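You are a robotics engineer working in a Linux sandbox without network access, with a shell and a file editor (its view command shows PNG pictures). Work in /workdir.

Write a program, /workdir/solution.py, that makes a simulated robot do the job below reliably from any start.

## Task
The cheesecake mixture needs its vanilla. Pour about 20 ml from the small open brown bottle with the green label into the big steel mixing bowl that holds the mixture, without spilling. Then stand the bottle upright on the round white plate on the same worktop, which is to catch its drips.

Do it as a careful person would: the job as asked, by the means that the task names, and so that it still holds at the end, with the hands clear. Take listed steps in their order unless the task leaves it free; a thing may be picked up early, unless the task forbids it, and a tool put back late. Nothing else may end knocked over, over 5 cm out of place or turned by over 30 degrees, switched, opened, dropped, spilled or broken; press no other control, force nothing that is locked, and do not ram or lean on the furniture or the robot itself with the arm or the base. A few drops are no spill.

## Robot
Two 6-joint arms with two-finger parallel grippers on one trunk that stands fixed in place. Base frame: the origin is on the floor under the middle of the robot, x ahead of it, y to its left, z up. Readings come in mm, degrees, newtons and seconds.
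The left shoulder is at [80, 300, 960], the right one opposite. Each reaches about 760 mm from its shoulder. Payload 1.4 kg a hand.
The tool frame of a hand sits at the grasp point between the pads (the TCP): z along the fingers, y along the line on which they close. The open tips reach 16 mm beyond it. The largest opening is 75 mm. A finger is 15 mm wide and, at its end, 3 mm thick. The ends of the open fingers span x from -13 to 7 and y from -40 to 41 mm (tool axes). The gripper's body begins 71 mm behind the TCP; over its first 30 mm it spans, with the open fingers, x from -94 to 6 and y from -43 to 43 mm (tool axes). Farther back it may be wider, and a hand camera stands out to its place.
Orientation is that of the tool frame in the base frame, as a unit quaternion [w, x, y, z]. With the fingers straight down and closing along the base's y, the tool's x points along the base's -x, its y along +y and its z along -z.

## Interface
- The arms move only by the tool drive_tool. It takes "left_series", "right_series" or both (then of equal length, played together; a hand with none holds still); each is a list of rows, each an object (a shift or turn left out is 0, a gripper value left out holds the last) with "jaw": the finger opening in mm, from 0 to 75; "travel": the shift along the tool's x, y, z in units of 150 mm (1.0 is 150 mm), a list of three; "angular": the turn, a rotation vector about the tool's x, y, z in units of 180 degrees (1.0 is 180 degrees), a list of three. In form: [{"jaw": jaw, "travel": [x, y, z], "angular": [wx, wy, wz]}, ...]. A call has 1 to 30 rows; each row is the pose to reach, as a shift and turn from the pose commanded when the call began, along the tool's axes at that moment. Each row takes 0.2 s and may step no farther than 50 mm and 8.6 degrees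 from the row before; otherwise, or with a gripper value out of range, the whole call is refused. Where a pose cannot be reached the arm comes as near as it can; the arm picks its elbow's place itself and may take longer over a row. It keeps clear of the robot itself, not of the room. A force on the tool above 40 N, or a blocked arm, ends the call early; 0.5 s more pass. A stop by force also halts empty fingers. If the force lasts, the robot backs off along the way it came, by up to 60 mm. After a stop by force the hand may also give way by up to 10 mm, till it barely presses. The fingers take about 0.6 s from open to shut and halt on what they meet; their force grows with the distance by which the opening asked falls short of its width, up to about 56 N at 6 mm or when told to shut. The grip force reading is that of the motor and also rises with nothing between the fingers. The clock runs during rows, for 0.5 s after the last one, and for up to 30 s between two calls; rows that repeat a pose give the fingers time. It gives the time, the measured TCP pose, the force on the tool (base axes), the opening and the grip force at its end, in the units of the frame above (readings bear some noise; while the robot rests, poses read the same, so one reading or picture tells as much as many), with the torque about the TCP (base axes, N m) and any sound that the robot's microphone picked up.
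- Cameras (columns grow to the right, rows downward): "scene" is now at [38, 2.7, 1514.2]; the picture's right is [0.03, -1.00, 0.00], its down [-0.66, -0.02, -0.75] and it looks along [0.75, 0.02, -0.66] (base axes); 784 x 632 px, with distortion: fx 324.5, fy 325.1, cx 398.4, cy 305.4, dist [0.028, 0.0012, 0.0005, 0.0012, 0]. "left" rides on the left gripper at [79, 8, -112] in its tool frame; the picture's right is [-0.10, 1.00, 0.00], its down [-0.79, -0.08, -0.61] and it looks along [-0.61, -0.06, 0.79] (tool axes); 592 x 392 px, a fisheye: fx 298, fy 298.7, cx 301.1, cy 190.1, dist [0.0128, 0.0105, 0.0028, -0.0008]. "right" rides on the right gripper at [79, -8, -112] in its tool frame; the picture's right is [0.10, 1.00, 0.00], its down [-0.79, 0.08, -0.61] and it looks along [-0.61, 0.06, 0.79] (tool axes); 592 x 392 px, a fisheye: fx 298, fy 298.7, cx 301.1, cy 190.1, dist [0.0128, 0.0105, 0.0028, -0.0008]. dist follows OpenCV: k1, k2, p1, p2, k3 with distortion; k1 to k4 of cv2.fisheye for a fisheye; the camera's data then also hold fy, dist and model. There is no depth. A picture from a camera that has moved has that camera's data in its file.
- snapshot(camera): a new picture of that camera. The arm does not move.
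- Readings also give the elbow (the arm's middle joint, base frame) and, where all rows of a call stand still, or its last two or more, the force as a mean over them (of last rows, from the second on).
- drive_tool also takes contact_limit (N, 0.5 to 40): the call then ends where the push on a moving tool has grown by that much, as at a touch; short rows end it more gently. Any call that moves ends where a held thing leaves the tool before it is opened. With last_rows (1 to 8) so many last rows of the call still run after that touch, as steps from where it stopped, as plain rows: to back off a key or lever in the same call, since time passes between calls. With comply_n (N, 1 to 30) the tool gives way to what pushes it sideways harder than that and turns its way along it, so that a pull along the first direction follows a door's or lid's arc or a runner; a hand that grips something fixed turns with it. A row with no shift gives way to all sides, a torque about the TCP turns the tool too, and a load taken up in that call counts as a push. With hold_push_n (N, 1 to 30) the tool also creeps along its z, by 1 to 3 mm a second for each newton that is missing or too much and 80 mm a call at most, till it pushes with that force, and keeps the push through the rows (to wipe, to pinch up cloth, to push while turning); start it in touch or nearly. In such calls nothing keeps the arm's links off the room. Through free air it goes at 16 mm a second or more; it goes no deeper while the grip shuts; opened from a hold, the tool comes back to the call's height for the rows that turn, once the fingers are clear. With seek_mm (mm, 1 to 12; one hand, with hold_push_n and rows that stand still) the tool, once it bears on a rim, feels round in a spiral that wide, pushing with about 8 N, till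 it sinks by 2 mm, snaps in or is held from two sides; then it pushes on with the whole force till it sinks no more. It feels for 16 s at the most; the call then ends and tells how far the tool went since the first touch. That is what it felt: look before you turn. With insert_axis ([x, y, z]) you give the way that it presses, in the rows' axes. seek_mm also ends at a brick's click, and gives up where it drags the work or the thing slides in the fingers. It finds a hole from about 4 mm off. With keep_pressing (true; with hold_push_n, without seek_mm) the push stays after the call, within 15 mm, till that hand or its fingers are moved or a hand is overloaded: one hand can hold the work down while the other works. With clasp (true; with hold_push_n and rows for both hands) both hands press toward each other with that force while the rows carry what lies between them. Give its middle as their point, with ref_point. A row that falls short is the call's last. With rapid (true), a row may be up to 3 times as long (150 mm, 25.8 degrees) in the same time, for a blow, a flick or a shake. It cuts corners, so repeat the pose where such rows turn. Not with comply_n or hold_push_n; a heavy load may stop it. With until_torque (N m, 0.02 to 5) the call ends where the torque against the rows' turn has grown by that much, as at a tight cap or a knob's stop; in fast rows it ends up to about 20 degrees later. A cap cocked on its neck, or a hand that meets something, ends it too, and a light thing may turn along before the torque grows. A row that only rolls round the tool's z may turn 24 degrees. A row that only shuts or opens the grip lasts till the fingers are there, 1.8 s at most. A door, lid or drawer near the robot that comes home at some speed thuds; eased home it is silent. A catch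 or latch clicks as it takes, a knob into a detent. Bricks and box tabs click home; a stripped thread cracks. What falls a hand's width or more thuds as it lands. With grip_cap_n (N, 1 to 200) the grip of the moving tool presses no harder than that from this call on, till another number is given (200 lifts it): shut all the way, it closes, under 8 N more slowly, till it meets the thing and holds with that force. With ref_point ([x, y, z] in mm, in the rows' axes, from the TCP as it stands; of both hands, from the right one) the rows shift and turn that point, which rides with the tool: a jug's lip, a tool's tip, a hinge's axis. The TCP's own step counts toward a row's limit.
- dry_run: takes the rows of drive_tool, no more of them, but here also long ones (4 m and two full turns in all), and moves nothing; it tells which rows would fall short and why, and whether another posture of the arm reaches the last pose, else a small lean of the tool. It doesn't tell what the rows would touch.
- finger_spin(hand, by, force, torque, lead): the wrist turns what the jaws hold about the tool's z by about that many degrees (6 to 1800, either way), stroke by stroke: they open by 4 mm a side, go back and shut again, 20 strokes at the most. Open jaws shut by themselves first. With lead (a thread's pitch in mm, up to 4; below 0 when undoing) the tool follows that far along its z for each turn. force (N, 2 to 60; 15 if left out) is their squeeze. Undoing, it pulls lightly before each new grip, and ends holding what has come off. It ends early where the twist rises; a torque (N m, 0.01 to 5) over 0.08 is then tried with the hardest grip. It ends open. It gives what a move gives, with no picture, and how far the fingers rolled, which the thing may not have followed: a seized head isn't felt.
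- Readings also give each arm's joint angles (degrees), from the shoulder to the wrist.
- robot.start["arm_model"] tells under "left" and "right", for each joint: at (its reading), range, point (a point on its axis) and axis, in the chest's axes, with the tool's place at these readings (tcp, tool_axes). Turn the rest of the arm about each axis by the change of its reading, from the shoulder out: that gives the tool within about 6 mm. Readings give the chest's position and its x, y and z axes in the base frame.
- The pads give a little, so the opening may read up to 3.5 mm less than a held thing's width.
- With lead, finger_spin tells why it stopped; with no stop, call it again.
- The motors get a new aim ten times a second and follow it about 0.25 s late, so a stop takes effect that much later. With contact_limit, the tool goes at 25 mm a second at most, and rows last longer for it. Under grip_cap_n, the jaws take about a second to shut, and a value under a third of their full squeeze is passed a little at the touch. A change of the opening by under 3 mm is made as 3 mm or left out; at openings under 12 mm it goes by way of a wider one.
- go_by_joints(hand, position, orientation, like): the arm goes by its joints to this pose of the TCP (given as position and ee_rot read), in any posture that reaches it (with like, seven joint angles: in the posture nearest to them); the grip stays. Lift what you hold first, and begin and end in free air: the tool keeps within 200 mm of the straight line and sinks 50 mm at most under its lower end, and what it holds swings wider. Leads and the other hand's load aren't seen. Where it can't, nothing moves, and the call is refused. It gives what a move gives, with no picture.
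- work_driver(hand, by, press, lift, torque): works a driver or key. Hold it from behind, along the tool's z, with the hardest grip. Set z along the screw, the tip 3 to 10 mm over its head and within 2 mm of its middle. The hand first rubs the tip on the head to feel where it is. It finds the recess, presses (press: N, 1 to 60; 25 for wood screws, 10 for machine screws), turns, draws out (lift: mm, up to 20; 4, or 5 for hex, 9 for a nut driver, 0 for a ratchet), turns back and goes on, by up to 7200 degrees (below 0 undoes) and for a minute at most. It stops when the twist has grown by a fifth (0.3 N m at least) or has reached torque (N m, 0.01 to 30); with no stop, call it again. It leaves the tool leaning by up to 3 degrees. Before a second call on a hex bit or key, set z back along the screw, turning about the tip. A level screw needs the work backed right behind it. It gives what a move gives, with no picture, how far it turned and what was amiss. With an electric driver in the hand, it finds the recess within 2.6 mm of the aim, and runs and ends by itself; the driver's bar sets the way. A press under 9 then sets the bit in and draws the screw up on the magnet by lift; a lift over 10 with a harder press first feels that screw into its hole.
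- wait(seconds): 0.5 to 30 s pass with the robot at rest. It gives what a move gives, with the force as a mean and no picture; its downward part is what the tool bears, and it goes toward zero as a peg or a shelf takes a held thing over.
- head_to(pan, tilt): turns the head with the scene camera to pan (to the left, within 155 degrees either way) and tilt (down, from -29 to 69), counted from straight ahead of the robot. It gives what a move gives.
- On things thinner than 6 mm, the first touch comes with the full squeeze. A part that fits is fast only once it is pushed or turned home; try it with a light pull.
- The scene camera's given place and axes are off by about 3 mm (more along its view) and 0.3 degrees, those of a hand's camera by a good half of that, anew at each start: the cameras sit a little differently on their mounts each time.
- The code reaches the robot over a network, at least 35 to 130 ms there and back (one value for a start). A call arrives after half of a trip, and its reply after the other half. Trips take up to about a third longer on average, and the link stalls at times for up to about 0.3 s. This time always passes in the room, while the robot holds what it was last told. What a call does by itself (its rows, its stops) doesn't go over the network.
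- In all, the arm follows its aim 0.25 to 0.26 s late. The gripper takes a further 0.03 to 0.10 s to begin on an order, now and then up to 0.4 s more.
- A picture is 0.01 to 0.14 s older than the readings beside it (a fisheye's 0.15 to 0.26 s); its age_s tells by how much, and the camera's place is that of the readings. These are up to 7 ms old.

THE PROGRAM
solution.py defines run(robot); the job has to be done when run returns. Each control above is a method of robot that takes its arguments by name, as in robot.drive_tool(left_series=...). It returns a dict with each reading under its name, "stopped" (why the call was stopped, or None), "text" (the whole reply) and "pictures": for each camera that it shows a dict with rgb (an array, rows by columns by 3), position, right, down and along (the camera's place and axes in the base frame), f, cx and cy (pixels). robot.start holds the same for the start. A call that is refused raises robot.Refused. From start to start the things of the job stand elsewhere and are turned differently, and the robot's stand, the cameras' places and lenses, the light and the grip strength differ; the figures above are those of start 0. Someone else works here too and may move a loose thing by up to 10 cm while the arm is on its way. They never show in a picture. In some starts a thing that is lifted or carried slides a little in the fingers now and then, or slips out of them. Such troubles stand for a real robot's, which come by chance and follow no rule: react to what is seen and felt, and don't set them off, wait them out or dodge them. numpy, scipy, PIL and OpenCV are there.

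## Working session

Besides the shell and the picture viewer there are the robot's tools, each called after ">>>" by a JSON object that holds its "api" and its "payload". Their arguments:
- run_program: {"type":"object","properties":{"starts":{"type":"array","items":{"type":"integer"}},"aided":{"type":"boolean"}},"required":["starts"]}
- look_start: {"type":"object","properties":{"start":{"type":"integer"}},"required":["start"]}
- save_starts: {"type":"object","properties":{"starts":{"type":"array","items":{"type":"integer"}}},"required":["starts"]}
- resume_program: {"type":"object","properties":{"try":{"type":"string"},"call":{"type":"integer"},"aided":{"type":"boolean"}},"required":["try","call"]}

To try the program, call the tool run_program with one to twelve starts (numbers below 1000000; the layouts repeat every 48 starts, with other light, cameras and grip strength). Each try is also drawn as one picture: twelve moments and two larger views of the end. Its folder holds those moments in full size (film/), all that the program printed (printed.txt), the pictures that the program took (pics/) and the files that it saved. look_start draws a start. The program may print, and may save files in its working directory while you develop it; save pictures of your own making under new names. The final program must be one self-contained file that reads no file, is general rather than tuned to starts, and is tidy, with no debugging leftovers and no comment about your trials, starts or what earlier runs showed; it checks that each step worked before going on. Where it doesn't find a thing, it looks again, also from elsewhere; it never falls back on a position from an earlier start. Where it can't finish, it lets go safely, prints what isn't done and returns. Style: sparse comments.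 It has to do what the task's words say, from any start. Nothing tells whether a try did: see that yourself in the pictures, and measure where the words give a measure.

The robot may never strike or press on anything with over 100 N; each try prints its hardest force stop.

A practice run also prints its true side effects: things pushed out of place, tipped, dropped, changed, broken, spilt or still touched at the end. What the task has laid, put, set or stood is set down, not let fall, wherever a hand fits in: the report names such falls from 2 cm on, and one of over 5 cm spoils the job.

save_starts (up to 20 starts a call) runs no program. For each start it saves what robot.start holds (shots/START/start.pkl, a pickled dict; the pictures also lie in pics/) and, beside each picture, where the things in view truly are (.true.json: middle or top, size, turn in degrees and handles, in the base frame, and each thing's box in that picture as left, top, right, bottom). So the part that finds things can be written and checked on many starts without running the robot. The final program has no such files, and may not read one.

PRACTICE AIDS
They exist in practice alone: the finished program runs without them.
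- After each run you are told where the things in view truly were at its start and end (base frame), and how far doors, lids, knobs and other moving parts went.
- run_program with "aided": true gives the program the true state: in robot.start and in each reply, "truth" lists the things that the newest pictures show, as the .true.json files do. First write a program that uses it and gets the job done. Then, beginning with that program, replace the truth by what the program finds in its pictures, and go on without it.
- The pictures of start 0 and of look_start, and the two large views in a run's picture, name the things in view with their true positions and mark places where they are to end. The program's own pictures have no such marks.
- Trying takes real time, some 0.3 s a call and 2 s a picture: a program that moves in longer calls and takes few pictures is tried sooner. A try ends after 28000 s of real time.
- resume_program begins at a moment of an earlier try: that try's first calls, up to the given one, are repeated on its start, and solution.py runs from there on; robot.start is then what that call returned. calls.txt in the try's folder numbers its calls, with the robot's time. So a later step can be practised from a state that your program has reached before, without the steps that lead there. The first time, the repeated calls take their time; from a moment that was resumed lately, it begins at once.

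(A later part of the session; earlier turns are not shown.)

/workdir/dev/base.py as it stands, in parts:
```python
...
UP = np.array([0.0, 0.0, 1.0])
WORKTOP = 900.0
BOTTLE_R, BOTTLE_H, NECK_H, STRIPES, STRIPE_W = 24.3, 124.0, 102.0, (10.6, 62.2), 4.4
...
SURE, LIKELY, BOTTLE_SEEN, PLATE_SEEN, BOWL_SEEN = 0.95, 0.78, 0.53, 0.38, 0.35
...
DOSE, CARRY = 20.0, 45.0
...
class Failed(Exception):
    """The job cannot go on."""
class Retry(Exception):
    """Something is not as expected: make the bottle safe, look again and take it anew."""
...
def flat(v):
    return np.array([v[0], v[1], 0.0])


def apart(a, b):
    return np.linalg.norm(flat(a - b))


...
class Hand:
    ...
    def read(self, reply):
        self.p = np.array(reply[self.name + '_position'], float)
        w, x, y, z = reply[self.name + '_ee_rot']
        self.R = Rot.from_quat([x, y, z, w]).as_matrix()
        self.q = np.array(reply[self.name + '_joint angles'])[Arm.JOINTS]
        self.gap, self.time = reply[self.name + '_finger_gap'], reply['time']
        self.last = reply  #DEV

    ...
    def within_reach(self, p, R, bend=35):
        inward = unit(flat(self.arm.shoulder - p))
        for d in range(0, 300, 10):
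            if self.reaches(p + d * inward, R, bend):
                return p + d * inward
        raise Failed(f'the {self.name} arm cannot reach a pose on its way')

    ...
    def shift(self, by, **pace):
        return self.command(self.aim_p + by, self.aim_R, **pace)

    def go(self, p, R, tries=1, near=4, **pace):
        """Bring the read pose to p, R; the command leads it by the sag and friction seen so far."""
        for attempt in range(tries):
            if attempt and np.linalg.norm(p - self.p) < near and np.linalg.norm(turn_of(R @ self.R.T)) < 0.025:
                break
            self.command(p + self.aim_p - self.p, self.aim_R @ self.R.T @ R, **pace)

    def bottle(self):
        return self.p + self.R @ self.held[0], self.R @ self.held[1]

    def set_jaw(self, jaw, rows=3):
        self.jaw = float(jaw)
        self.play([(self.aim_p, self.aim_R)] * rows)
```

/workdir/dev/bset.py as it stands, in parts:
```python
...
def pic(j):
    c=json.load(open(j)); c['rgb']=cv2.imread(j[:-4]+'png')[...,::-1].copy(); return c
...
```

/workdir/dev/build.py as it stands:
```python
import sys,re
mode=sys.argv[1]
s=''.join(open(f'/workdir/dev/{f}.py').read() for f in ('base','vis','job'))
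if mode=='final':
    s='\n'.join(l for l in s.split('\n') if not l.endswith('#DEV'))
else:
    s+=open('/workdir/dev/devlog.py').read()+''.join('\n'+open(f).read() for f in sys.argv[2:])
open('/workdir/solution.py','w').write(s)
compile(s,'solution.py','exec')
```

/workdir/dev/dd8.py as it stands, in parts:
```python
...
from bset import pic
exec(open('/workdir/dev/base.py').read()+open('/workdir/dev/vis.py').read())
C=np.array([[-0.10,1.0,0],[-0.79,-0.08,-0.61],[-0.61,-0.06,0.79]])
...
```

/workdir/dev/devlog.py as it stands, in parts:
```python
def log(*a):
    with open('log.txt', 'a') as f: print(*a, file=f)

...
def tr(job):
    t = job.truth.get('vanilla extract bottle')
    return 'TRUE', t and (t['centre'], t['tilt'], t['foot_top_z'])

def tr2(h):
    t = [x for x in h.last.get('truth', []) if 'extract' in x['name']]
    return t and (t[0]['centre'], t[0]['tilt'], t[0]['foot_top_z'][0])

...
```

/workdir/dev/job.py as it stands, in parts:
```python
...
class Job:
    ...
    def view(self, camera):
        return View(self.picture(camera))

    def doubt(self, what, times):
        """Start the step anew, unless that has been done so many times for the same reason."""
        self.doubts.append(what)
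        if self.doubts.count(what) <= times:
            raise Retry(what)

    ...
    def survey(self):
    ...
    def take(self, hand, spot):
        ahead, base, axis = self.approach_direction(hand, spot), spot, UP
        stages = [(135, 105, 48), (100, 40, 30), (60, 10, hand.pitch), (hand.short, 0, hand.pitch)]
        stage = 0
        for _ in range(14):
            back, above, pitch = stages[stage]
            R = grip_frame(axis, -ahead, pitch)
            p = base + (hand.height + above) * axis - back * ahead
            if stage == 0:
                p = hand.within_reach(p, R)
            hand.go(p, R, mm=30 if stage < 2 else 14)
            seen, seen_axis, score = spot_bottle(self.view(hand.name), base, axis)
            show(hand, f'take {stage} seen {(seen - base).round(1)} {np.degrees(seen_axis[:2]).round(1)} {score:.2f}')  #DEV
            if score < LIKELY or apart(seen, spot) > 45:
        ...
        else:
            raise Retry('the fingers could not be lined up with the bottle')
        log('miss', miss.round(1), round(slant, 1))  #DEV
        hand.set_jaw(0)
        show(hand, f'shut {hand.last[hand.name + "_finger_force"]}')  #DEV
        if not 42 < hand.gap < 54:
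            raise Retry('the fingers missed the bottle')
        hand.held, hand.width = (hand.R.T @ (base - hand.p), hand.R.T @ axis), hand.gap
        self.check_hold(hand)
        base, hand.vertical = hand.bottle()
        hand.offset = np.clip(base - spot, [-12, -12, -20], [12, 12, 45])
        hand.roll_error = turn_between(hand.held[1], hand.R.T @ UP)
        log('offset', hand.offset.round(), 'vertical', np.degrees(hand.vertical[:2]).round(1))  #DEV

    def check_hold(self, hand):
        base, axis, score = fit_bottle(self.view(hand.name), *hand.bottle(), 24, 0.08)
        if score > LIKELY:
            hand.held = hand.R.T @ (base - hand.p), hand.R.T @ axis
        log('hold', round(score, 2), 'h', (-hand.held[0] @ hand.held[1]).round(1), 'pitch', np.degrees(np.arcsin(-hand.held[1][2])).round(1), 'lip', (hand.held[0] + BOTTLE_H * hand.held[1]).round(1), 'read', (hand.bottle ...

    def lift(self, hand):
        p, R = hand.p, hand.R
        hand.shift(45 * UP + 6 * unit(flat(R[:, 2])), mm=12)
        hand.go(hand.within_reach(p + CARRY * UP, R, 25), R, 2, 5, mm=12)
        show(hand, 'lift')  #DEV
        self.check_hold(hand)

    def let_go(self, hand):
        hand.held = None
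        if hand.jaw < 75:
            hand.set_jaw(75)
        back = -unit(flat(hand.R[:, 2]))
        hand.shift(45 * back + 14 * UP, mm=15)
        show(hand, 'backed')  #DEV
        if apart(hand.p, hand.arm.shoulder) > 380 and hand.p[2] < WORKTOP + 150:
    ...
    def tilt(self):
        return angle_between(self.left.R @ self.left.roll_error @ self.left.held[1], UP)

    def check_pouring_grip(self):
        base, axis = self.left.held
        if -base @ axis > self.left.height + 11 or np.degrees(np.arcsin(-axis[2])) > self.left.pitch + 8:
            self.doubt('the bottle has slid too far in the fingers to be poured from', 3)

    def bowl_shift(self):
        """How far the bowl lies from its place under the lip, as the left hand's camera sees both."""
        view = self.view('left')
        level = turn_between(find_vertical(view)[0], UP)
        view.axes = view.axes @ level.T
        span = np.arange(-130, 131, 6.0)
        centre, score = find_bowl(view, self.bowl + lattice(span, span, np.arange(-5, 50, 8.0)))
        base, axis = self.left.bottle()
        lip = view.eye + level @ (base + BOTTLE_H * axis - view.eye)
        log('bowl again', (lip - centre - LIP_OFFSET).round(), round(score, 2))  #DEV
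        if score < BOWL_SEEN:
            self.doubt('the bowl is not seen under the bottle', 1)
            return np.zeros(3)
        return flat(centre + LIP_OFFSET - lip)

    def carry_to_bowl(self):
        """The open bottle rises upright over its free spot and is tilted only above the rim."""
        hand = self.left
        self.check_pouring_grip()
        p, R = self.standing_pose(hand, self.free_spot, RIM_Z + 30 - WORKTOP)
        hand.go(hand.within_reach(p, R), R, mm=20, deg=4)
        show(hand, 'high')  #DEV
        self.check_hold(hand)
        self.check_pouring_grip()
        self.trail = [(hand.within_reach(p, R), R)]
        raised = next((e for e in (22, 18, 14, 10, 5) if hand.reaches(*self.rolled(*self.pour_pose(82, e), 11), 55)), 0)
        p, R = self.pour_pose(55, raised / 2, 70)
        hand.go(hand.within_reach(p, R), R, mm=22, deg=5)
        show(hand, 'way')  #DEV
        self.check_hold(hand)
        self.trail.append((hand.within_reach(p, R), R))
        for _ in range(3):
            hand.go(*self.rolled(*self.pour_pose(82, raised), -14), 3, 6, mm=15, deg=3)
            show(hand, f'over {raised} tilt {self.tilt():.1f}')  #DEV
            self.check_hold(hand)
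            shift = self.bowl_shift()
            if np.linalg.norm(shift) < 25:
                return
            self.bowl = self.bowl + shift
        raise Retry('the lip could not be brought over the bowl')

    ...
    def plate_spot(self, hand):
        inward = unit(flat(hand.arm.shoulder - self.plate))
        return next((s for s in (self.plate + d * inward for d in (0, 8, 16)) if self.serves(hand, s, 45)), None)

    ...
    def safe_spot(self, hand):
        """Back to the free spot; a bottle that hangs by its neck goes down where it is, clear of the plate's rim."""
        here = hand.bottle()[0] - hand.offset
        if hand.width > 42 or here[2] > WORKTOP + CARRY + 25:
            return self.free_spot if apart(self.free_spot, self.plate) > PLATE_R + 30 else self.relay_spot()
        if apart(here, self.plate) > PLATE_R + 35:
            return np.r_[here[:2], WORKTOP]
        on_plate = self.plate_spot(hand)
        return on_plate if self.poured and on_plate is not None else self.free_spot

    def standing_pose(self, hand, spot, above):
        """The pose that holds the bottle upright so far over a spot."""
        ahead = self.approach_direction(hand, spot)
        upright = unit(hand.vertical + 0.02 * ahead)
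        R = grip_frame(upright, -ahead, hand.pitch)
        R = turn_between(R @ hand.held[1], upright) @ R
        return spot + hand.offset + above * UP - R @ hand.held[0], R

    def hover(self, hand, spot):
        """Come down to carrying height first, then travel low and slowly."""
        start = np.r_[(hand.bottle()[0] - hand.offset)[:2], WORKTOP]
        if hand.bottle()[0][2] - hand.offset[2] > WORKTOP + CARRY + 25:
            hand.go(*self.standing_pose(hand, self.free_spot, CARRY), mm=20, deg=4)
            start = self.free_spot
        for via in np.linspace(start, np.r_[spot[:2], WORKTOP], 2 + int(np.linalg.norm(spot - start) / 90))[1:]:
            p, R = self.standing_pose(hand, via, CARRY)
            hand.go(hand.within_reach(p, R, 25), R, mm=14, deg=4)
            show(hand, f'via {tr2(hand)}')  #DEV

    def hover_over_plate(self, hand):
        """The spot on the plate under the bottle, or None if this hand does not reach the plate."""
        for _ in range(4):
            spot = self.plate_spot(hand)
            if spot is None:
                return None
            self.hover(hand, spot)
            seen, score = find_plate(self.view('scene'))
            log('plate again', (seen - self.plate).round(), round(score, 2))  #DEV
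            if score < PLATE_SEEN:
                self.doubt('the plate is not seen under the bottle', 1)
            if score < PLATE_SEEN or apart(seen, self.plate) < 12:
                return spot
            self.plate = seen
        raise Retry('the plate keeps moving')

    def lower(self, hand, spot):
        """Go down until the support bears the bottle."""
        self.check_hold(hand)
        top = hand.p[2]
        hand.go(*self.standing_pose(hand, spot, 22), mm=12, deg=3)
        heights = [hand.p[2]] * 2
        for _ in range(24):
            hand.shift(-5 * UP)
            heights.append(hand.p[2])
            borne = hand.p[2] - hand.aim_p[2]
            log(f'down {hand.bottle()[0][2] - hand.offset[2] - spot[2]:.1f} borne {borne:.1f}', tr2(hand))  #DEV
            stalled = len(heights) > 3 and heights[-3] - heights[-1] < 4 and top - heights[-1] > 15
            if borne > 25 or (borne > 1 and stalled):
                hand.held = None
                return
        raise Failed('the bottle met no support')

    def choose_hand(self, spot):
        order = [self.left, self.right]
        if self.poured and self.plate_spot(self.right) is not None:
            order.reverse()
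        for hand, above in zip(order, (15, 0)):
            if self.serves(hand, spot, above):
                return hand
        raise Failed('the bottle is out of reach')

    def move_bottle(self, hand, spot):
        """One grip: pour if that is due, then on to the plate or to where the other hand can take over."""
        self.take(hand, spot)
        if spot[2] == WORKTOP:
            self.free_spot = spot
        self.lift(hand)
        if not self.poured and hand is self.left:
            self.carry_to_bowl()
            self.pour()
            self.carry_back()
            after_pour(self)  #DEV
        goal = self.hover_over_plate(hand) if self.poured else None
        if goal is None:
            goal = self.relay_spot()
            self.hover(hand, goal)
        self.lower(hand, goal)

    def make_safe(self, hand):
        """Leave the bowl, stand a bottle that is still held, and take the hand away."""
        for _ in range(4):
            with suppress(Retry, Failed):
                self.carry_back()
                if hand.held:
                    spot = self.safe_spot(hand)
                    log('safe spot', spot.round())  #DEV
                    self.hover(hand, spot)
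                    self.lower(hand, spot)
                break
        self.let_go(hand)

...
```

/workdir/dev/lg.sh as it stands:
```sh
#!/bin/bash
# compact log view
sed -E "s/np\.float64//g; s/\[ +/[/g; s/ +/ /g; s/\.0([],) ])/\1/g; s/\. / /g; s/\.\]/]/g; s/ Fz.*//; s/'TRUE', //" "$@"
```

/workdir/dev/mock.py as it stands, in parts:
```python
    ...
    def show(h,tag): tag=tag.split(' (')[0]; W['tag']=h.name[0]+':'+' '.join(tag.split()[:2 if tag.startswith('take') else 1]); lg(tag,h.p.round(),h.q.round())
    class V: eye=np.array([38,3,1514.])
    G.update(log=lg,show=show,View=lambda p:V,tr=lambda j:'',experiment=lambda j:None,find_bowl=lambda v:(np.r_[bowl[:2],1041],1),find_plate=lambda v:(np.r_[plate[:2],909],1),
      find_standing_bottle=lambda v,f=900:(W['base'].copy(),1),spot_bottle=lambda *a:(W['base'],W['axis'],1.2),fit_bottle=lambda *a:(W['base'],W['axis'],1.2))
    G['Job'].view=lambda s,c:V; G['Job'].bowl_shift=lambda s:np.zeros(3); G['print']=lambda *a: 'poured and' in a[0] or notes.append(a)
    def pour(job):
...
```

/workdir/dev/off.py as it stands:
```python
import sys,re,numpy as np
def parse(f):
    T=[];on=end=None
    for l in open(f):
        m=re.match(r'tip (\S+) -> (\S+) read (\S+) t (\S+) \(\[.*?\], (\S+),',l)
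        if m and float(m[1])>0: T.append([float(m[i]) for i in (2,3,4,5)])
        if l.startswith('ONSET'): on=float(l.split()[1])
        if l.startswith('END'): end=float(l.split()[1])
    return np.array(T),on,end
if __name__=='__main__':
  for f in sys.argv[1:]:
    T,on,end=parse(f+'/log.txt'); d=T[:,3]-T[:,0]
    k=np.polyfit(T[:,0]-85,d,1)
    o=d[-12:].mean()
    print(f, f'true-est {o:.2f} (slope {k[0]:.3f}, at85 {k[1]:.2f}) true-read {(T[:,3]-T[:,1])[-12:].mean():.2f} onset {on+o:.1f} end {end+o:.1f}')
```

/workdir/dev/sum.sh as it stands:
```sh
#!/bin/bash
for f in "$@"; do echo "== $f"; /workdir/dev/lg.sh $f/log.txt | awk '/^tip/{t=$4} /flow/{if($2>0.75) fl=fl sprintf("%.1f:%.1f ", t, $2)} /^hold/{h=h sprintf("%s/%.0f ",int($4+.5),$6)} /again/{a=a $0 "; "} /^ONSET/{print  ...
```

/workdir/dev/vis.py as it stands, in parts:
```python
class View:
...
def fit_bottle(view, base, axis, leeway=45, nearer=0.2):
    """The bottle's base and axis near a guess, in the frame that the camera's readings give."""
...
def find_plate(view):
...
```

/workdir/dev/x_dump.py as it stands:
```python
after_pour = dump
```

```bash
cd /workdir; dev/sum.sh runs/022_*; python3 dev/off.py runs/022_start{4,7,8,41,44}; dev/lg.sh runs/022_start5/log.txt | grep -vE "^take [012]|^locate (bowl|plate)" | cut -c1-170
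```

```text
== runs/022_start4
 86.1:4.5 86.6:4.0 ONSET 85.82 error -0.29
 END 90.71 goal 90.46 109.2
 ODD ['stopped in row 1 (right hand): the held thing left the tool; the commanded pose is now the measured one']
 LOST the bottle slid down to its neck ([559,77,962],1,900) | t 154.8 p [561 73 1014] gap 21
 53/28 54/28 53/28 53/29 54/28 54/30 52/28 110/25 61/26 61/25 61/25 
 bowl again [4 -16 117] 0.47; plate again [-1 0 0] 0.54; 
== runs/022_start41
 83.0:3.4 83.3:3.9 ONSET 82.72 error -0.02
 END 86.95 goal 87.17 74.6
 ODD ['left hand out of reach,approached as far as the arm can: row 3 (row 3: the arm is stretched; short by 5 mm and 0 degrees)']
 51/28 51/29 51/28 51/28 52/28 51/28 
 bowl again [-4 -14 120] 0.48; plate again [-2 -1 0] 0.45; 
== runs/022_start44
 84.2:1.3 85.3:2.9 ONSET 84.04 error 2.28
 END 88.76 goal 88.74 108.8
 52/26 52/28 54/30 57/31 58/30 61/38 57/28 57/28 58/30 
 bowl again [-1 -13 119] 0.38; plate again [-0 0 0] 0.57; 
== runs/022_start5
 ODD ['heard: thud','stopped in row 1 (left hand): the held thing left the tool; the commanded pose is now the measured one']
 LOST the bottle slipped from the fingers ([630,-43,925],90,890) | t 41.7 p [635 100 1162] gap 0
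 LOST the bottle is no longer where it stood ([630,-43,925],90,890) | t 62.5 p [495 54 1058] gap 74.5
 FAILED the standing bottle was not found
 54/24 54/24 54/24 54/24 54/24 
 bowl again [2 -6 121] 0.48; 
== runs/022_start7
 ODD ['stopped in row 6 (left hand): the held thing left the tool; the commanded pose is now the measured one']
 LOST the bottle slipped from the fingers ([567,38,962],0,900) | t 21.2 p [574 37 1100] gap 0
 83.7:2.6 84.2:2.5 ONSET 83.51 error 2.71
 END 88.56 goal 88.2 132.8
 51/28 51/28 53/25 53/25 53/27 53/26 54/27 53/26 56/26 56/27 60/29 
 bowl again [-6 -1 108] 0.45; plate again [-1 1 0] 0.57; 
== runs/022_start8
 LOST the bottle has slid too far in the fingers to be poured from ([545,-61,985],3,921) | t 19.1 p [538 -56 1006] gap 47.4
 ODD ['stopped in row 4 (left hand): the held thing left the tool; the commanded pose is now the measured one']
 LOST the bottle slipped from the fingers ([542,-72,962],0,900) | t 50.8 p [548 -64 1081] gap 0
 85.1:3.4 85.7:3.5 ONSET 84.88 error -1.02
 END 89.55 goal 89.4 140.3
 ODD ['stopped in row 3 (right hand): the held thing left the tool; the commanded pose is now the measured one']
 LOST the bottle slid down to its neck ([561,-68,962],1,900) | t 181.6 p [551 -73 1013] gap 21.4
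 ODD ['stopped in row 3 (right hand): the held thing left the tool; the commanded pose is now the measured one']
 LOST the bottle slid down to its neck ([564,-62,962],1,900) | t 209.4 p [568 -63 1016] gap 20.8
 ODD ['stopped in row 4 (right hand): the held thing left the tool; the commanded pose is now the measured one']
 LOST the bottle slid down to its neck ([572,-55,962],0,900) | t 237.3 p [584 -52 998] gap 21.1
 ODD ['stopped in row 4 (right hand): the held thing left the tool; the commanded pose is now the measured one']
 51/26 76/31 78/30 52/28 53/26 55/26 54/26 54/28 54/28 56/28 57/30 57/26 109/26 56/26 111/25 60/26 58/27 59/26 59/27 
 bowl again [-6 -8 123] 0.48; plate again [-1 1 0] 0.57; 
runs/022_start4 true-est -0.18 (slope 0.000, at85 -0.12) true-read -1.90 onset 85.6 end 90.5
runs/022_start7 true-est 3.56 (slope 0.060, at85 3.60) true-read -1.09 onset 87.1 end 92.1
runs/022_start8 true-est -1.41 (slope 0.010, at85 -1.50) true-read -1.53 onset 83.5 end 88.1
runs/022_start41 true-est -0.05 (slope 0.026, at85 -0.02) true-read -2.72 onset 82.7 end 86.9
runs/022_start44 true-est 2.33 (slope 0.018, at85 2.34) true-read -0.53 onset 86.4 end 91.1
locate standing bottle None [470 -81 900] 0.79
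take 3 seen [-3.4 2.5 -2.6] [1.6 1.4] 1.49 | t 12 p [470 -84 961] err [-2 -0 3] [-0.1 -0.8 -0.2] q [42 25 101 -11 88 2] gap 75.1
miss [2 -0.8 -3 ] 0.9
shut 56.8 | t 13.9 p [470 -84 962] err [-2 -1 3] [-0.2 -0.5 -0.4] q [42 25 101 -10 88 2] gap 48.3
hold 1.34 h 54 pitch 24.5 lip [-65.4 -1.3 -25.2] read [474 -87 970] (([471, -83, 962], 0, [900, 1024]))
offset [2 -6 8] vertical [1.7 0.3]
lift | t 17.3 p [470 -85 1005] err [-3 3 -25] [2.7 2.9 0.1] q [42 22 94 -1 88 2] gap 45.6
hold 0.67 h 54 pitch 24.5 lip [-65.4 -1.3 -25.2] read [474 -88 1013] (([470, -80, 978], 3, [916, 1041]))
high | t 19.5 p [472 -85 1145] err [-2 4 -12] [1.3 1.5 0 ] q [42 24 61 30 88 2] gap 45.6
hold 0.64 h 54 pitch 24.5 lip [-65.4 -1.3 -25.2] read [476 -87 1153] (([471, -82, 1120], 4, [1056, 1183]))
way | t 23.9 p [645 40 1156] err [-3 -3 -12] [1.7 2.1 -0.7] q [28 44 30 41 118 76] gap 45.2
hold 0.63 h 54 pitch 24.5 lip [-65.4 -1.3 -25.2] read [646 49 1160] (([646, 21, 1138], 53, [1078, 1198]))
over 22 tilt 67.8 | t 27.4 p [629 102 1141] err [-0 2 -33] [2.4 4.3 -0 ] q [19 24 70 19 103 84] gap 42.8
hold 0.58 h 54 pitch 24.5 lip [-65.4 -1.3 -25.2] read [631 111 1143] (([630, 81, 1127], 68, [1075, 1179]))
bowl again [2 -6 121] 0.48
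tip 5.75 -> 73.57 read 75.24 t 29.5 ([633, 79, 1136], 74, 1088) [18.8 24.4 69.7 18.6 103.5 90.4]
 tilt error -0.62 0.5 1593 [-0.7 2.6]
tip 1.43 -> 75.09 read 76.76 t 32.2 ([634, 79, 1139], 75, 1092) [18.8 24.5 69.6 18.6 103.5 92.1]
 tilt error -0.92 0.51 1571 [-1 2.6]
tip 1.35 -> 76.34 read 78.01 t 34.8 ([634, 78, 1143], 77, 1097) [18.9 24.4 69.1 18.9 103.5 93.4]
 tilt error -1.32 0.5 1623 [-0.9 2.6]
tip 1.69 -> 78.01 read 79.69 t 37.4 ([635, 78, 1146], 78, 1101) [18.9 24.4 69 18.9 103.5 95.3]
 tilt error -1.07 0.5 1646 [-0.8 2.6]
tip 0.80 -> 78.81 read 80.50 t 40 ([635, 78, 1147], 79, 1103) [18.8 24.4 69 18.9 103.5 96.3]
 flow 0.32 of 1 [1.8 0.6 0.5 0.5 0.6 0.5 0.4 0.5 0.5 0.5] 0.4
ODD ['heard: thud', 'stopped in row 1 (left hand): the held thing left the tool; the commanded pose is now the measured one']
LOST the bottle slipped from the fingers ([630, -43, 925], 90, 890) | t 41.7 p [635 100 1162] err [0 0 0] [0 0 0] q [19 24 69 18 104 97] gap 0
back | t 43.5 p [644 49 1163] err [-1 1 6] [-0.7 -0.4 -0.1] q [27 41 36 37 118 76] gap 0
back | t 47.8 p [473 -84 1131] err [1 3 5] [-0.6 -0.6 0.8] q [42 24 62 31 89 3] gap 0
backed | t 51.6 p [441 -55 1135] err [2 1 -5] [0.3 0.5 0.7] q [42 15 72 31 89 3] gap 74.5
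locate standing bottle None [614 -12 900] 0.52
locate standing bottle (0, 42) [615 -12 900] 0.52
locate standing bottle (15, 48) [606 -12 900] 0.51
locate standing bottle (-15, 48) [617 -19 900] 0.54
LOST the bottle is no longer where it stood ([630, -43, 925], 90, 890) | t 62.5 p [495 54 1058] err [-2 4 3] [-0.4 -0.3 0.8] q [29 24 65 49 90 1] gap 74.5
backed | t 64.4 p [458 73 1066] err [1 1 -2] [0 0.5 0.5] q [30 15 75 49 90 1] gap 74.5
locate standing bottle None [617 -19 900] 0.53
locate standing bottle (0, 42) [607 -13 900] 0.51
locate standing bottle (15, 48) [606 -12 900] 0.52
locate standing bottle (-15, 48) [616 -19 900] 0.52
locate standing bottle (0, 32) [608 -13 900] 0.51
FAILED the standing bottle was not found
```

```bash
cd /workdir && ls runs/022_start5/pics/*left.png | head -12; cat dev/grid.py | head -20; python3 dev/grid.py dev/z.png 3 0.7 "" $(ls runs/022_start5/pics/*left.png | sed -n 6,11p)
```

```text
runs/022_start5/pics/000_left.png
runs/022_start5/pics/005_left.png
runs/022_start5/pics/008_left.png
runs/022_start5/pics/010_left.png
runs/022_start5/pics/012_left.png
runs/022_start5/pics/015_left.png
runs/022_start5/pics/019_left.png
runs/022_start5/pics/022_left.png
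runs/022_start5/pics/024_left.png
runs/022_start5/pics/028_left.png
runs/022_start5/pics/029_left.png
runs/022_start5/pics/032_left.png
import sys, cv2, numpy as np, glob
# grid.py out cols scale rot files...
out=sys.argv[1]; cols=int(sys.argv[2]); sc=float(sys.argv[3]); crop=sys.argv[4]
ims=[]
for f in sys.argv[5:]:
    im=cv2.imread(f)
    if crop!='-':
        x0,y0,x1,y1=map(int,crop.split(',')); im=im[y0:y1,x0:x1]
    im=cv2.resize(im,None,fx=sc,fy=sc,interpolation=cv2.INTER_CUBIC if sc>1 else cv2.INTER_AREA)
    cv2.putText(im,f.split('/')[-1][:-4],(3,14),0,0.5,(0,255,255),1)
    ims.append(im)
h=max(i.shape[0] for i in ims); w=max(i.shape[1] for i in ims)
ims=[np.pad(i,((0,h-i.shape[0]),(0,w-i.shape[1]),(0,0))) for i in ims]
while len(ims)%cols: ims.append(ims[0]*0)
cv2.imwrite(out,np.vstack([np.hstack(ims[i:i+cols]) for i in range(0,len(ims),cols)]))Traceback (most recent call last):
  File "/workdir/dev/grid.py", line 8, in <module>
    x0,y0,x1,y1=map(int,crop.split(',')); im=im[y0:y1,x0:x1]
    ^^^^^^^^^^^
ValueError: invalid literal for int() with base 10: ''
```

```bash
cd /workdir && python3 dev/grid.py dev/z.png 3 0.7 - runs/022_start5/pics/{015,019,028}_left.png $(ls runs/022_start8/pics/*left.png | sed -n 6,8p)
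```

```text
(no output)
```

View /workdir/dev/z.png

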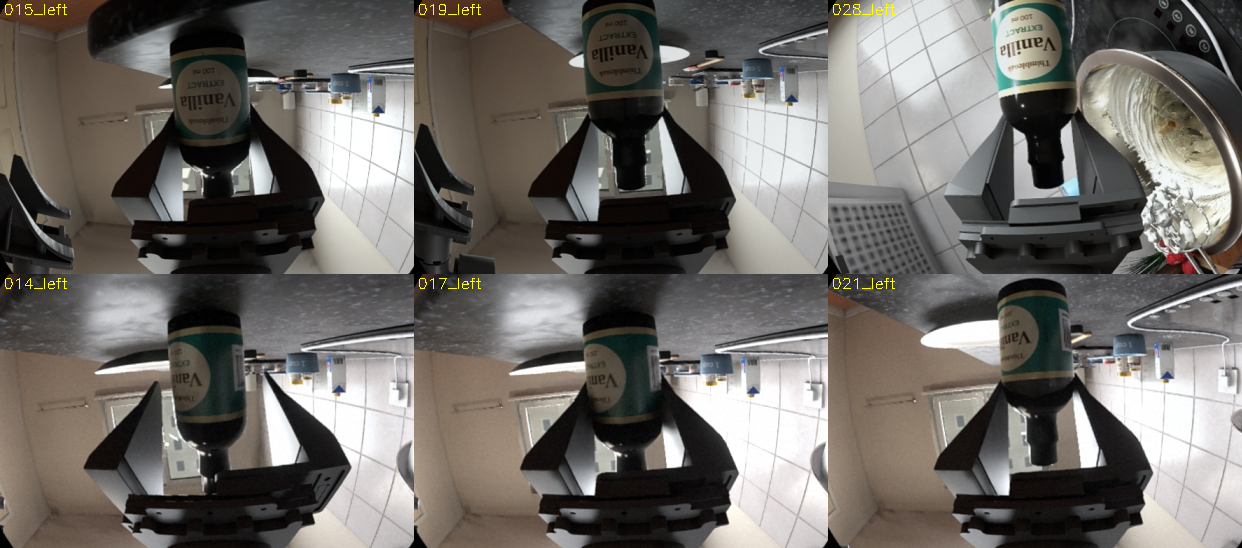

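```bash
cd /workdir && cat > /tmp/h.py <<'E'
import sys,glob; sys.path.insert(0,'/workdir/dev')
from dd8 import *
def test(j,name='left'):
    v=View(pic(j)); C_=C*([[1,1,1]]*3) if name=='left' else np.array([[0.10,1.0,0],[-0.79,0.08,-0.61],[-0.61,0.06,0.79]])
    R=Rot.from_matrix(v.axes.T@C_).as_matrix(); tcp=v.eye-R@[79,8 if name=='left' else -8,-112]
    ax=R@[-np.cos(.45),0,-np.sin(.45)]; base=tcp-53*ax+R@[-3,0,6]
    out=[]
    for sl in (0,25,50):
        b,a,s=fit_bottle(v,base-sl*ax,ax,18,0.08)
        out.append(f'{s:.2f} h{(tcp-b)@a:.0f} p{np.degrees(np.arcsin(-a@R[:,2])):.0f}')
    print(j[-32:],' | '.join(out))
for n in ('015','019','022','024','028'): test(f'/workdir/runs/022_start5/pics/{n}_left.json')
test('/workdir/runs/022_start8/pics/021_left.json')
for j in [j for j in sorted(glob.glob('/workdir/runs/022_start8/pics/*_right.json'))][5:14]: test(j,'right')
E
python3 /tmp/h.py;  python3 dev/grid.py dev/z.png 5 0.45 - $(ls runs/022_start8/pics/*right.png | sed -n 6,15p)
```

```text
ns/022_start5/pics/015_left.json 1.34 h55 p25 | 1.34 h55 p25 | 0.52 h106 p26
ns/022_start5/pics/019_left.json 0.62 h60 p23 | 1.40 h82 p28 | 1.40 h82 p28
ns/022_start5/pics/022_left.json 0.64 h60 p29 | 1.38 h82 p27 | 1.38 h82 p27
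ns/022_start5/pics/024_left.json 0.65 h72 p27 | 1.24 h82 p27 | 1.24 h82 p27
ns/022_start5/pics/028_left.json 0.59 h35 p28 | 1.07 h85 p29 | 1.07 h85 p29
ns/022_start8/pics/021_left.json 0.58 h59 p28 | 1.27 h77 p31 | 0.60 h93 p37
s/022_start8/pics/343_right.json 1.34 h57 p26 | 0.73 h61 p25 | 0.51 h109 p23
s/022_start8/pics/347_right.json 0.46 h55 p25 | 0.51 h85 p24 | 0.89 h109 p26
s/022_start8/pics/363_right.json 0.34 h48 p24 | 0.40 h85 p21 | 0.30 h99 p26
s/022_start8/pics/365_right.json 0.38 h51 p23 | 0.34 h79 p23 | 0.48 h95 p25
s/022_start8/pics/367_right.json 0.74 h72 p25 | 0.74 h72 p25 | 0.30 h86 p21
s/022_start8/pics/369_right.json 1.47 h55 p25 | 1.47 h55 p25 | 0.53 h106 p26
s/022_start8/pics/371_right.json 1.31 h56 p26 | 1.31 h56 p26 | 0.53 h107 p25
s/022_start8/pics/376_right.json 0.43 h62 p26 | 0.42 h80 p23 | 0.86 h111 p25
s/022_start8/pics/392_right.json 0.30 h47 p24 | 0.37 h82 p25 | 0.31 h90 p32
```

View /workdir/dev/z.png

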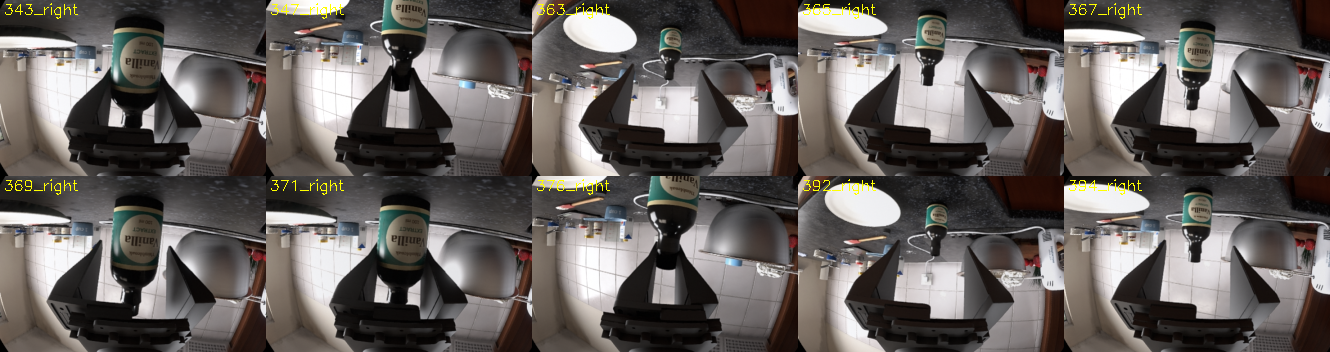

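```bash
cd /workdir && dev/lg.sh runs/022_start4/log.txt | sed -n '/LOST/,/^backed/p' | cut -c1-150; dev/lg.sh runs/022_start8/log.txt | sed -n '/t 237.3/,/^backed/p' | cut -c1-150;  dev/lg.sh runs/022_start44/log.txt | sed -n '/^END/,/^backed/p' | cut -c1-150
```

```text
LOST the bottle slid down to its neck ([559, 77, 962], 1, 900) | t 154.8 p [561 73 1014] err [0 0 0] [0 0 0] q [32 38 68 11 68 -11] gap 21
safe spot [567 86 900]
via ([556, 75, 991], 5, 927) | t 156.1 p [561 74 1043] err [-4 -3 -7] [-0.7 1.2 -0.6] q [32 43 49 29 68 -12] gap 21
hold 0.78 h 109.9 pitch 24.6 lip [-12.6 1.1 -6.2] read [557 71 995] (([556, 75, 991], 5, [927, 1056]))
down 11.4 borne -12.6 ([565, 86, 972], 2, 909)
down 7.2 borne -11.8 ([565, 86, 967], 2, 904)
down 2.1 borne -11.9 ([566, 87, 962], 2, 900)
down 1.5 borne -7.4 ([568, 89, 962], 1, 900)
down 1.4 borne -2.5 ([571, 90, 962], 1, 900)
down 1.3 borne 2.4 ([573, 92, 962], 1, 900)
backed | t 166.4 p [548 47 1021] err [-1 2 -5] [-0.3 0.8 -0.3] q [29 32 76 9 64 -12] gap 75
LOST the bottle slid down to its neck ([572, -55, 962], 0, 900) | t 237.3 p [584 -52 998] err [0 0 0] [0 0 0] q [26 26 89 1 91 -1] gap 21.1
safe spot [582 -55 900]
ODD ['stopped in row 4 (right hand): the held thing left the tool; the commanded pose is now the measured one']
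backed | t 242.1 p [546 -69 1051] err [1 1 -5] [-0.2 0.6 0.1] q [26 16 89 12 91 -1] gap 75
END 88.76 goal 88.74 108.8
tip -22.76 -> 66.64 read 68.98 t 110.4 ([627, 173, 1137], 69, 1083) [5.7 21.9 76.8 12.7 81.8 75.6]
back | t 114.4 p [656 115 1151] err [-4 -0 -11] [0.7 2.2 0 ] q [17 36 44 35 102 70] gap 46.9
back | t 117.6 p [532 109 1119] err [1 -2 -12] [0.6 2.1 -0.5] q [28 19 67 40 115 18] gap 46.9
via ([517, 110, 1005], 8, 939) | t 120.3 p [524 115 1000] err [-7 4 -14] [1.7 2.5 -0.6] q [28 15 97 16 113 20] gap 46.9
hold 1.27 h 60.7 pitch 38.3 lip [-54.3 0.2 -33.4] read [531 116 1001] (([517, 110, 1006], 9, [940, 1071]))
down 28.5 borne -2.2 ([519, 103, 990], 4, 926)
down 25.8 borne 0.1 ([520, 102, 987], 4, 923)
down 19.6 borne -1.1 ([519, 102, 981], 4, 917)
down 14.7 borne -1 ([519, 103, 976], 4, 912)
down 9.7 borne -1 ([519, 103, 971], 4, 907)
down 4.2 borne -1.5 ([519, 103, 965], 4, 901)
down 2.1 borne 1.3 ([520, 102, 963], 5, 899)
down 2 borne 6.1 ([523, 101, 963], 6, 899)
backed | t 131.3 p [487 106 966] err [2 -2 -2] [-0.1 0 -0.5] q [30 13 104 17 112 25] gap 74.8
```

```bash
cd /workdir && for f in runs/01[3-8]_*/log.txt runs/022_*/log.txt; do dev/lg.sh $f | awk -v f=$f '/^down/{if(!n) first=$2; l=$2"/"$4; n++} !/^down/{if(n){printf "%s:%s>%s(%d) ", substr(f,6,3) substr(f,15,2), first, l, n}; n=0}'; done; echo
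```

```text
0140/:21.5>-1.2/3.1(7) 0140/:34.7>1/4.5(10) 0140/:24.7>0.1/2.1(7) 0140/:21.9>-1.1/7.9(8) 0142/:36.1>-0.4/5.4(10) 0142/:20.6>4.4/4.2(6) 0142/:24.8>1.4/4(7) 01456:39.6>39.6/-4.9(1) 01456:25.2>-0.1/3.2(12) 01456:23.8>-0.2/3.4(8) 01531:18.7>2.1/5.4(6) 01531:21.2>-4.6/3.4(8) 0154/:25.4>0.7/5(8) 0154/:9.1>-3.7/2(7) 01543:18.4>-0.5/5.5(8) 01543:35.2>-4.2/3.4(11) 01556:23.8>-1.2/2.5(10) 01556:21.9>-2.7/3.7(8) 0156/:4.9>2.8/4.4(7) 0157/:20.1>0.5/5.3(7) 0157/:22>-2.7/6(8) 0158/:28.4>0.1/5(9) 0158/:21.2>-2.2/4.8(8) 01743:2>0.6/2.3(8) 0175/:22.3>-0.6/5.6(8) 01843:13.7>3.3/5.1(11) 0224/:25.3>4/3.7(7) 0224/:11.4>1.3/2.4(6) 0224/:21.7>-4.6/4(8) 02241:3>1.9/2.1(7) 02244:28.5>2/6.1(8) 02244:25.8>-4.7/5.3(9) 0227/:19.7>0/6.9(7) 0227/:22.6>-3/9.1(8) 0228/:19.3>-1.5/2.9(7) 0228/:31.9>-0.7/3.1(9) 0228/:6.4>1.4/5(7) 0228/:20.5>0.9/5.3(7) 0228/:22.5>-3.3/2.8(8) 
```

```bash
cd /workdir && cat runs/01[5-9]_*/log.txt runs/02*/log.txt | awk '/^hold/{print int($2*10)/10}' | sort -n | uniq -c | tr '\n' ';'; python3 - <<'E'
p='/workdir/dev/job.py'
s=open(p).read()
def rep(a,b,n=1):
    global s
    assert s.count(a)==n,(a,s.count(a))
    s=s.replace(a,b)
i,j=s.index('    def check_hold(self, hand):'),s.index('    def lift(self, hand):')
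s=s[:i]+'''    def check_hold(self, hand):
        """Measure how the bottle sits in the fingers, also where it has slid down; False if it is not seen."""
        view, (base, axis), best = self.view(hand.name), hand.bottle(), (None, None, 0.0)
        for slide in (0, 25, 50):
            if best[2] < SURE:
                best = max(best, fit_bottle(view, base - slide * axis, axis, 21, 0.08), key=lambda fit: fit[2])
        base, axis, score = best
        if score > LIKELY:
            hand.held = hand.R.T @ (base - hand.p), hand.R.T @ axis
        log('hold', round(score, 2), 'h', (-hand.held[0] @ hand.held[1]).round(1), 'pitch', np.degrees(np.arcsin(-hand.held[1][2])).round(1), 'lip', (hand.held[0] + BOTTLE_H * hand.held[1]).round(1), 'read', (hand.bottle()[0] + 62 * hand.bottle()[1]).round(), tr(self))  #DEV
        return score > LIKELY

    def check_grip(self, hand, mm=11, deg=8):
        if not self.check_hold(hand):
            self.doubt('the bottle is not seen in the fingers', 2)
        base, axis = hand.held
        if -base @ axis > hand.height + mm or np.degrees(np.arcsin(-axis[2])) > hand.pitch + deg:
            self.doubt('the bottle has slid too far in the fingers', 8)

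'''+s[j:]
rep('''        show(hand, 'lift')  #DEV
        self.check_hold(hand)
''','''        show(hand, 'lift')  #DEV
        self.check_grip(hand)
''')
i,j=s.index('    def check_pouring_grip(self):'),s.index('    def bowl_shift(self):')
s=s[:i]+s[j:]
rep('''        self.check_pouring_grip()
        p, R = self.standing_pose''','''        p, R = self.standing_pose''')
rep('''        self.check_hold(hand)
        self.check_pouring_grip()
''','''        self.check_grip(hand)
''')
rep('''        show(hand, 'way')  #DEV
        self.check_hold(hand)
''','''        show(hand, 'way')  #DEV
        self.check_grip(hand, 18, 12)
''')
rep('''tilt {self.tilt():.1f}')  #DEV
            self.check_hold(hand)
''','''tilt {self.tilt():.1f}')  #DEV
            self.check_grip(hand, 18, 12)
''')
rep("here = hand.bottle()[0] - hand.offset","here = hand.foot()")
i,j=s.index('    def hover(self, hand, spot):'),s.index('    def hover_over_plate')
s=s[:i]+'''    def hover(self, hand, spot):
        """Come down to carrying height first, then travel low and slowly."""
        self.check_hold(hand)
        if hand.foot()[2] > WORKTOP + CARRY + 25:
            hand.go(*self.standing_pose(hand, self.free_spot, CARRY), mm=20, deg=4)
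        legs = int(np.ceil((apart(spot, hand.foot()) - 15) / 80))
        for via in np.linspace(flat(hand.foot()), flat(spot), 1 + legs)[1:]:
            p, R = self.standing_pose(hand, via + WORKTOP * UP, CARRY)
            hand.go(hand.within_reach(p, R, 25), R, mm=14, deg=4)
            show(hand, f'via {tr2(hand)}')  #DEV
            self.check_hold(hand)

'''+s[j:]
i,j=s.index('    def lower(self, hand, spot):'),s.index('    def choose_hand')
s=s[:i]+'''    def lower(self, hand, spot):
        """Go down until the support bears the bottle."""
        hand.go(*self.standing_pose(hand, spot, min(22, hand.foot()[2] - spot[2])), mm=12, deg=3)
        heights = [hand.p[2]] * 2
        for _ in range(24):
            hand.shift(-5 * UP)
            heights.append(hand.p[2])
            borne = hand.p[2] - hand.aim_p[2]
            log(f'down {hand.foot()[2] - spot[2]:.1f} borne {borne:.1f}', tr2(hand))  #DEV
            stalled = len(heights) > 3 and heights[-3] - heights[-1] < 4 and hand.foot()[2] < spot[2] + 12
            if borne > 25 or (borne > 1 and stalled):
                hand.held = None
                return
        raise Failed('the bottle met no support')

'''+s[j:]
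rep('''                if hand.held:
                    spot = self.safe_spot(hand)
''','''                if hand.held:
                    self.check_hold(hand)
                if hand.held and hand.foot()[2] > WORKTOP + 7:
                    spot = self.safe_spot(hand)
''')
rep("for _ in range(14):\n            spot = self.survey()","for _ in range(20):\n            spot = self.survey()")
open(p,'w').write(s)
p='/workdir/dev/base.py'
s=open(p).read()
rep('''    def set_jaw(self''','''    def foot(self):
        """Where the held bottle's base is in the room, without the error that the readings had at the grasp."""
        return self.bottle()[0] - self.offset

    def set_jaw(self''')
open(p,'w').write(s)
E
python3 dev/build.py dev; python3 dev/mock.py | tail -8; cat dev/mock.py | head -60
```

```text
      1 0.5;      4 0.6;      1 0.7;      2 0.8;      3 0.9;     17 1;     21 1.1;    123 1.2;     99 1.3;     14 1.4;8 end 0.0 {'q7': (7, 'pour22')} []
24 end 0.0 {'q7': (7, 'pour22')} []
25 end 0.0 {'q7': (7, 'pour22')} []
31 end 0.0 {'rim': (22, 'l:back')} []
40 end 8.0 {'elbow': (28, 'l:via')} []
41 end 8.0 {'q7': (7, 'pour22')} []
44 end 16.0 {'elbow': (26, 'l:via')} []
Counter({22: 41, 14: 7})
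"""Kinematic mock: runs solution.py with true places instead of vision, reports clearances."""
import sys, json, pickle, numpy as np
__name__='x'
exec(open('/workdir/dev/geo.py').read())
src=open('/workdir/solution.py').read()
ES=[]
def one(s,verbose=False):
    d=pickle.load(open(f'/workdir/shots/{s}/start.pkl','rb'))
    T={x['name']:np.array(x['centre'],float) for x in json.load(open(f'/workdir/shots/{s}/pics/000_scene.true.json'))['things']}
    G={}; exec(src,G); bowl=T['steel mixing bowl']; plate=T['side plate']
    W=dict(base=np.r_[T['vanilla extract bottle'][:2],900.],axis=UP,tag='start'); worst={}; notes=[]
    def note(k,v):
        if v<worst.get(k,(1e9,))[0]: worst[k]=(round(v),W['tag'])
    class R_:
        start=d
        class Refused(Exception): pass
        def __init__(s):
            s.arm={h:Arm(d,h) for h in('left','right')}; s.q={h:s.arm[h].at.copy() for h in s.arm}; s.aim={h:s.arm[h].forward(s.q[h])[:2] for h in s.arm}; s.held={h:None for h in s.arm}; s.t=0
        def reply(s,text=''):
            r=dict(time=s.t,stopped=None,text=text,pictures={})
            for h in s.arm:
                p,R=s.arm[h].forward(s.q[h])[:2]; x,y,z,w=Rot.from_matrix(R).as_quat()
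                r[h+'_position']=p;r[h+'_ee_rot']=[w,x,y,z];r[h+'_joint angles']=np.insert(s.q[h],2,0);r[h+'_finger_gap']=48 if s.held[h] else 75;r[h+'_finger_force']=0;r[h+'_force']=[0,0,0]
            return r
        def wait(s,seconds): s.t+=seconds; return s.reply()
        def drive_tool(s,**k):
            h='left' if 'left_series' in k else 'right'; p0,R0=s.aim[h]; o='right' if h=='left' else 'left'
            for row in k[h+'_series']:
                p=p0+R0@np.array(row['travel'])*150; R=R0@turn(np.array(row['angular'])*np.pi); pp=p.copy()
                if s.held[h]:
                    b=p+R@s.held[h][0]; fl=909 if np.linalg.norm((b-plate)[:2])<90 else 900
                    pp[2]+=max(0,fl-b[2])
                q=s.arm[h].solve(pp,R,s.q[h],14)
                if q is None: notes.append(('unreach',h,W['tag'])); return s.reply('out of reach')
                s.q[h]=q; s.aim[h]=p,R; s.t+=.2; p=pp
                if row['jaw']<40 and not s.held[h]: s.held[h]=R.T@(W['base']-p),R.T@W['axis']
                if row['jaw']>60: s.held[h]=None
                if s.held[h]: W['base'],W['axis']=p+R@s.held[h][0],R@s.held[h][1]
                B=body(s.arm[h],q,s.held[h]); rim,be,mx=clear(B,bowl); note('rim',rim);note('beat',be);note('mix',mx);note('elbow',q[2])
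                P=B[:,:3]-[bowl[0],bowl[1],0]; low=P[:,2]<1030
                if low.any(): note('wall',(np.hypot(P[low,0],P[low,1])-np.interp(P[low,2],[900,950,1030],[85,120,132])-B[low,3]).min())
                B0=body(s.arm[h],q); on=np.hypot(*(B0[:,:2]-plate[:2]).T)<99+B0[:,3]
                if on.any(): note('plate',(B0[on,2]-B0[on,3]).min()-919)
                E=np.array([(-400,230),(-339,130),(-230,24),(-167,-102),(-250,-373),(173,-721),(900,0),(0,900)],np.float32)+np.float32(bowl[:2])
                lowp=[b for b in B0 if b[2]-b[3]<905]
                for b in lowp: note('top',-cv2.pointPolygonTest(E.reshape(-1,1,2),(float(b[0]),float(b[1])),True)-b[3])
                O=body(s.arm[o],s.q[o]); note('arms',(np.linalg.norm(B[:,None,:3]-O[None,:,:3],axis=-1)-B[:,None,3]-O[None,:,3]).min())
                if not s.held[h] and np.linalg.norm(p-W['base']-62*UP)>110: note('bottle',(seg(B0[:,:3],W['base'],W['base']+110*UP)-B0[:,3]-24).min())
            s.t+=.5; return s.reply()
    def lg(*a):
        if verbose and a[0]!='ODD': print(*a)
    def show(h,tag): tag=tag.split(' (')[0]; W['tag']=h.name[0]+':'+' '.join(tag.split()[:2 if tag.startswith('take') else 1]); lg(tag,h.p.round(),h.q.round())
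    class V: eye=np.array([38,3,1514.])
    G.update(log=lg,show=show,View=lambda p:V,tr=lambda j:'',experiment=lambda j:None,find_bowl=lambda v:(np.r_[bowl[:2],1041],1),find_plate=lambda v:(np.r_[plate[:2],909],1),
      find_standing_bottle=lambda v,f=900:(W['base'].copy(),1),spot_bottle=lambda *a:(W['base'],W['axis'],1.2),fit_bottle=lambda *a:(W['base'],W['axis'],1.2))
    G['Job'].view=lambda s,c:V; G['Job'].bowl_shift=lambda s:np.zeros(3); G['print']=lambda *a: 'poured and' in a[0] or notes.append(a)
    def pour(job):
        e=next((e for e in (22,18,14,10,5) if job.left.reaches(*job.rolled(*job.pour_pose(82,e),11),55)),0); W['tag']='pour%d'%e; ES.append(e)
        for t in (80,93): job.tip(t-job.tilt()); job.poured=True
        note('q7',118-job.left.q[5])
```

```bash
cd /workdir && python3 - <<'E'
p='/workdir/dev/job.py'
s=open(p).read()
def rep(a,b,n=1):
    global s
    assert s.count(a)==n,(a,s.count(a))
    s=s.replace(a,b)
i,j=s.index('    def hover_over_plate'),s.index('    def lower(self')
s=s[:i]+'''    def check_plate(self):
        seen, score = find_plate(self.view('scene'))
        log('plate again', (seen - self.plate).round(), round(score, 2))  #DEV
        if score > PLATE_SEEN and apart(seen, self.plate) > 8:
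            self.plate = seen
        return score > PLATE_SEEN

    def hover_over_plate(self, hand):
        """The spot on the plate under the bottle, or None if this hand does not reach the plate."""
        for _ in range(4):
            spot = self.plate_spot(hand)
            if spot is None:
                return None
            self.hover(hand, spot)
            if not self.check_plate():
                self.doubt('the plate is not seen under the bottle', 1)
            if apart(spot, self.plate) < 20:
                return spot
        raise Retry('the plate keeps moving')

'''+s[j:]
rep('''            after_pour(self)  #DEV
''','''            after_pour(self)  #DEV
            self.check_plate()
''')
open(p,'w').write(s)
E
python3 dev/build.py dev dev/x_dump.py
```

```text
(no output)
```

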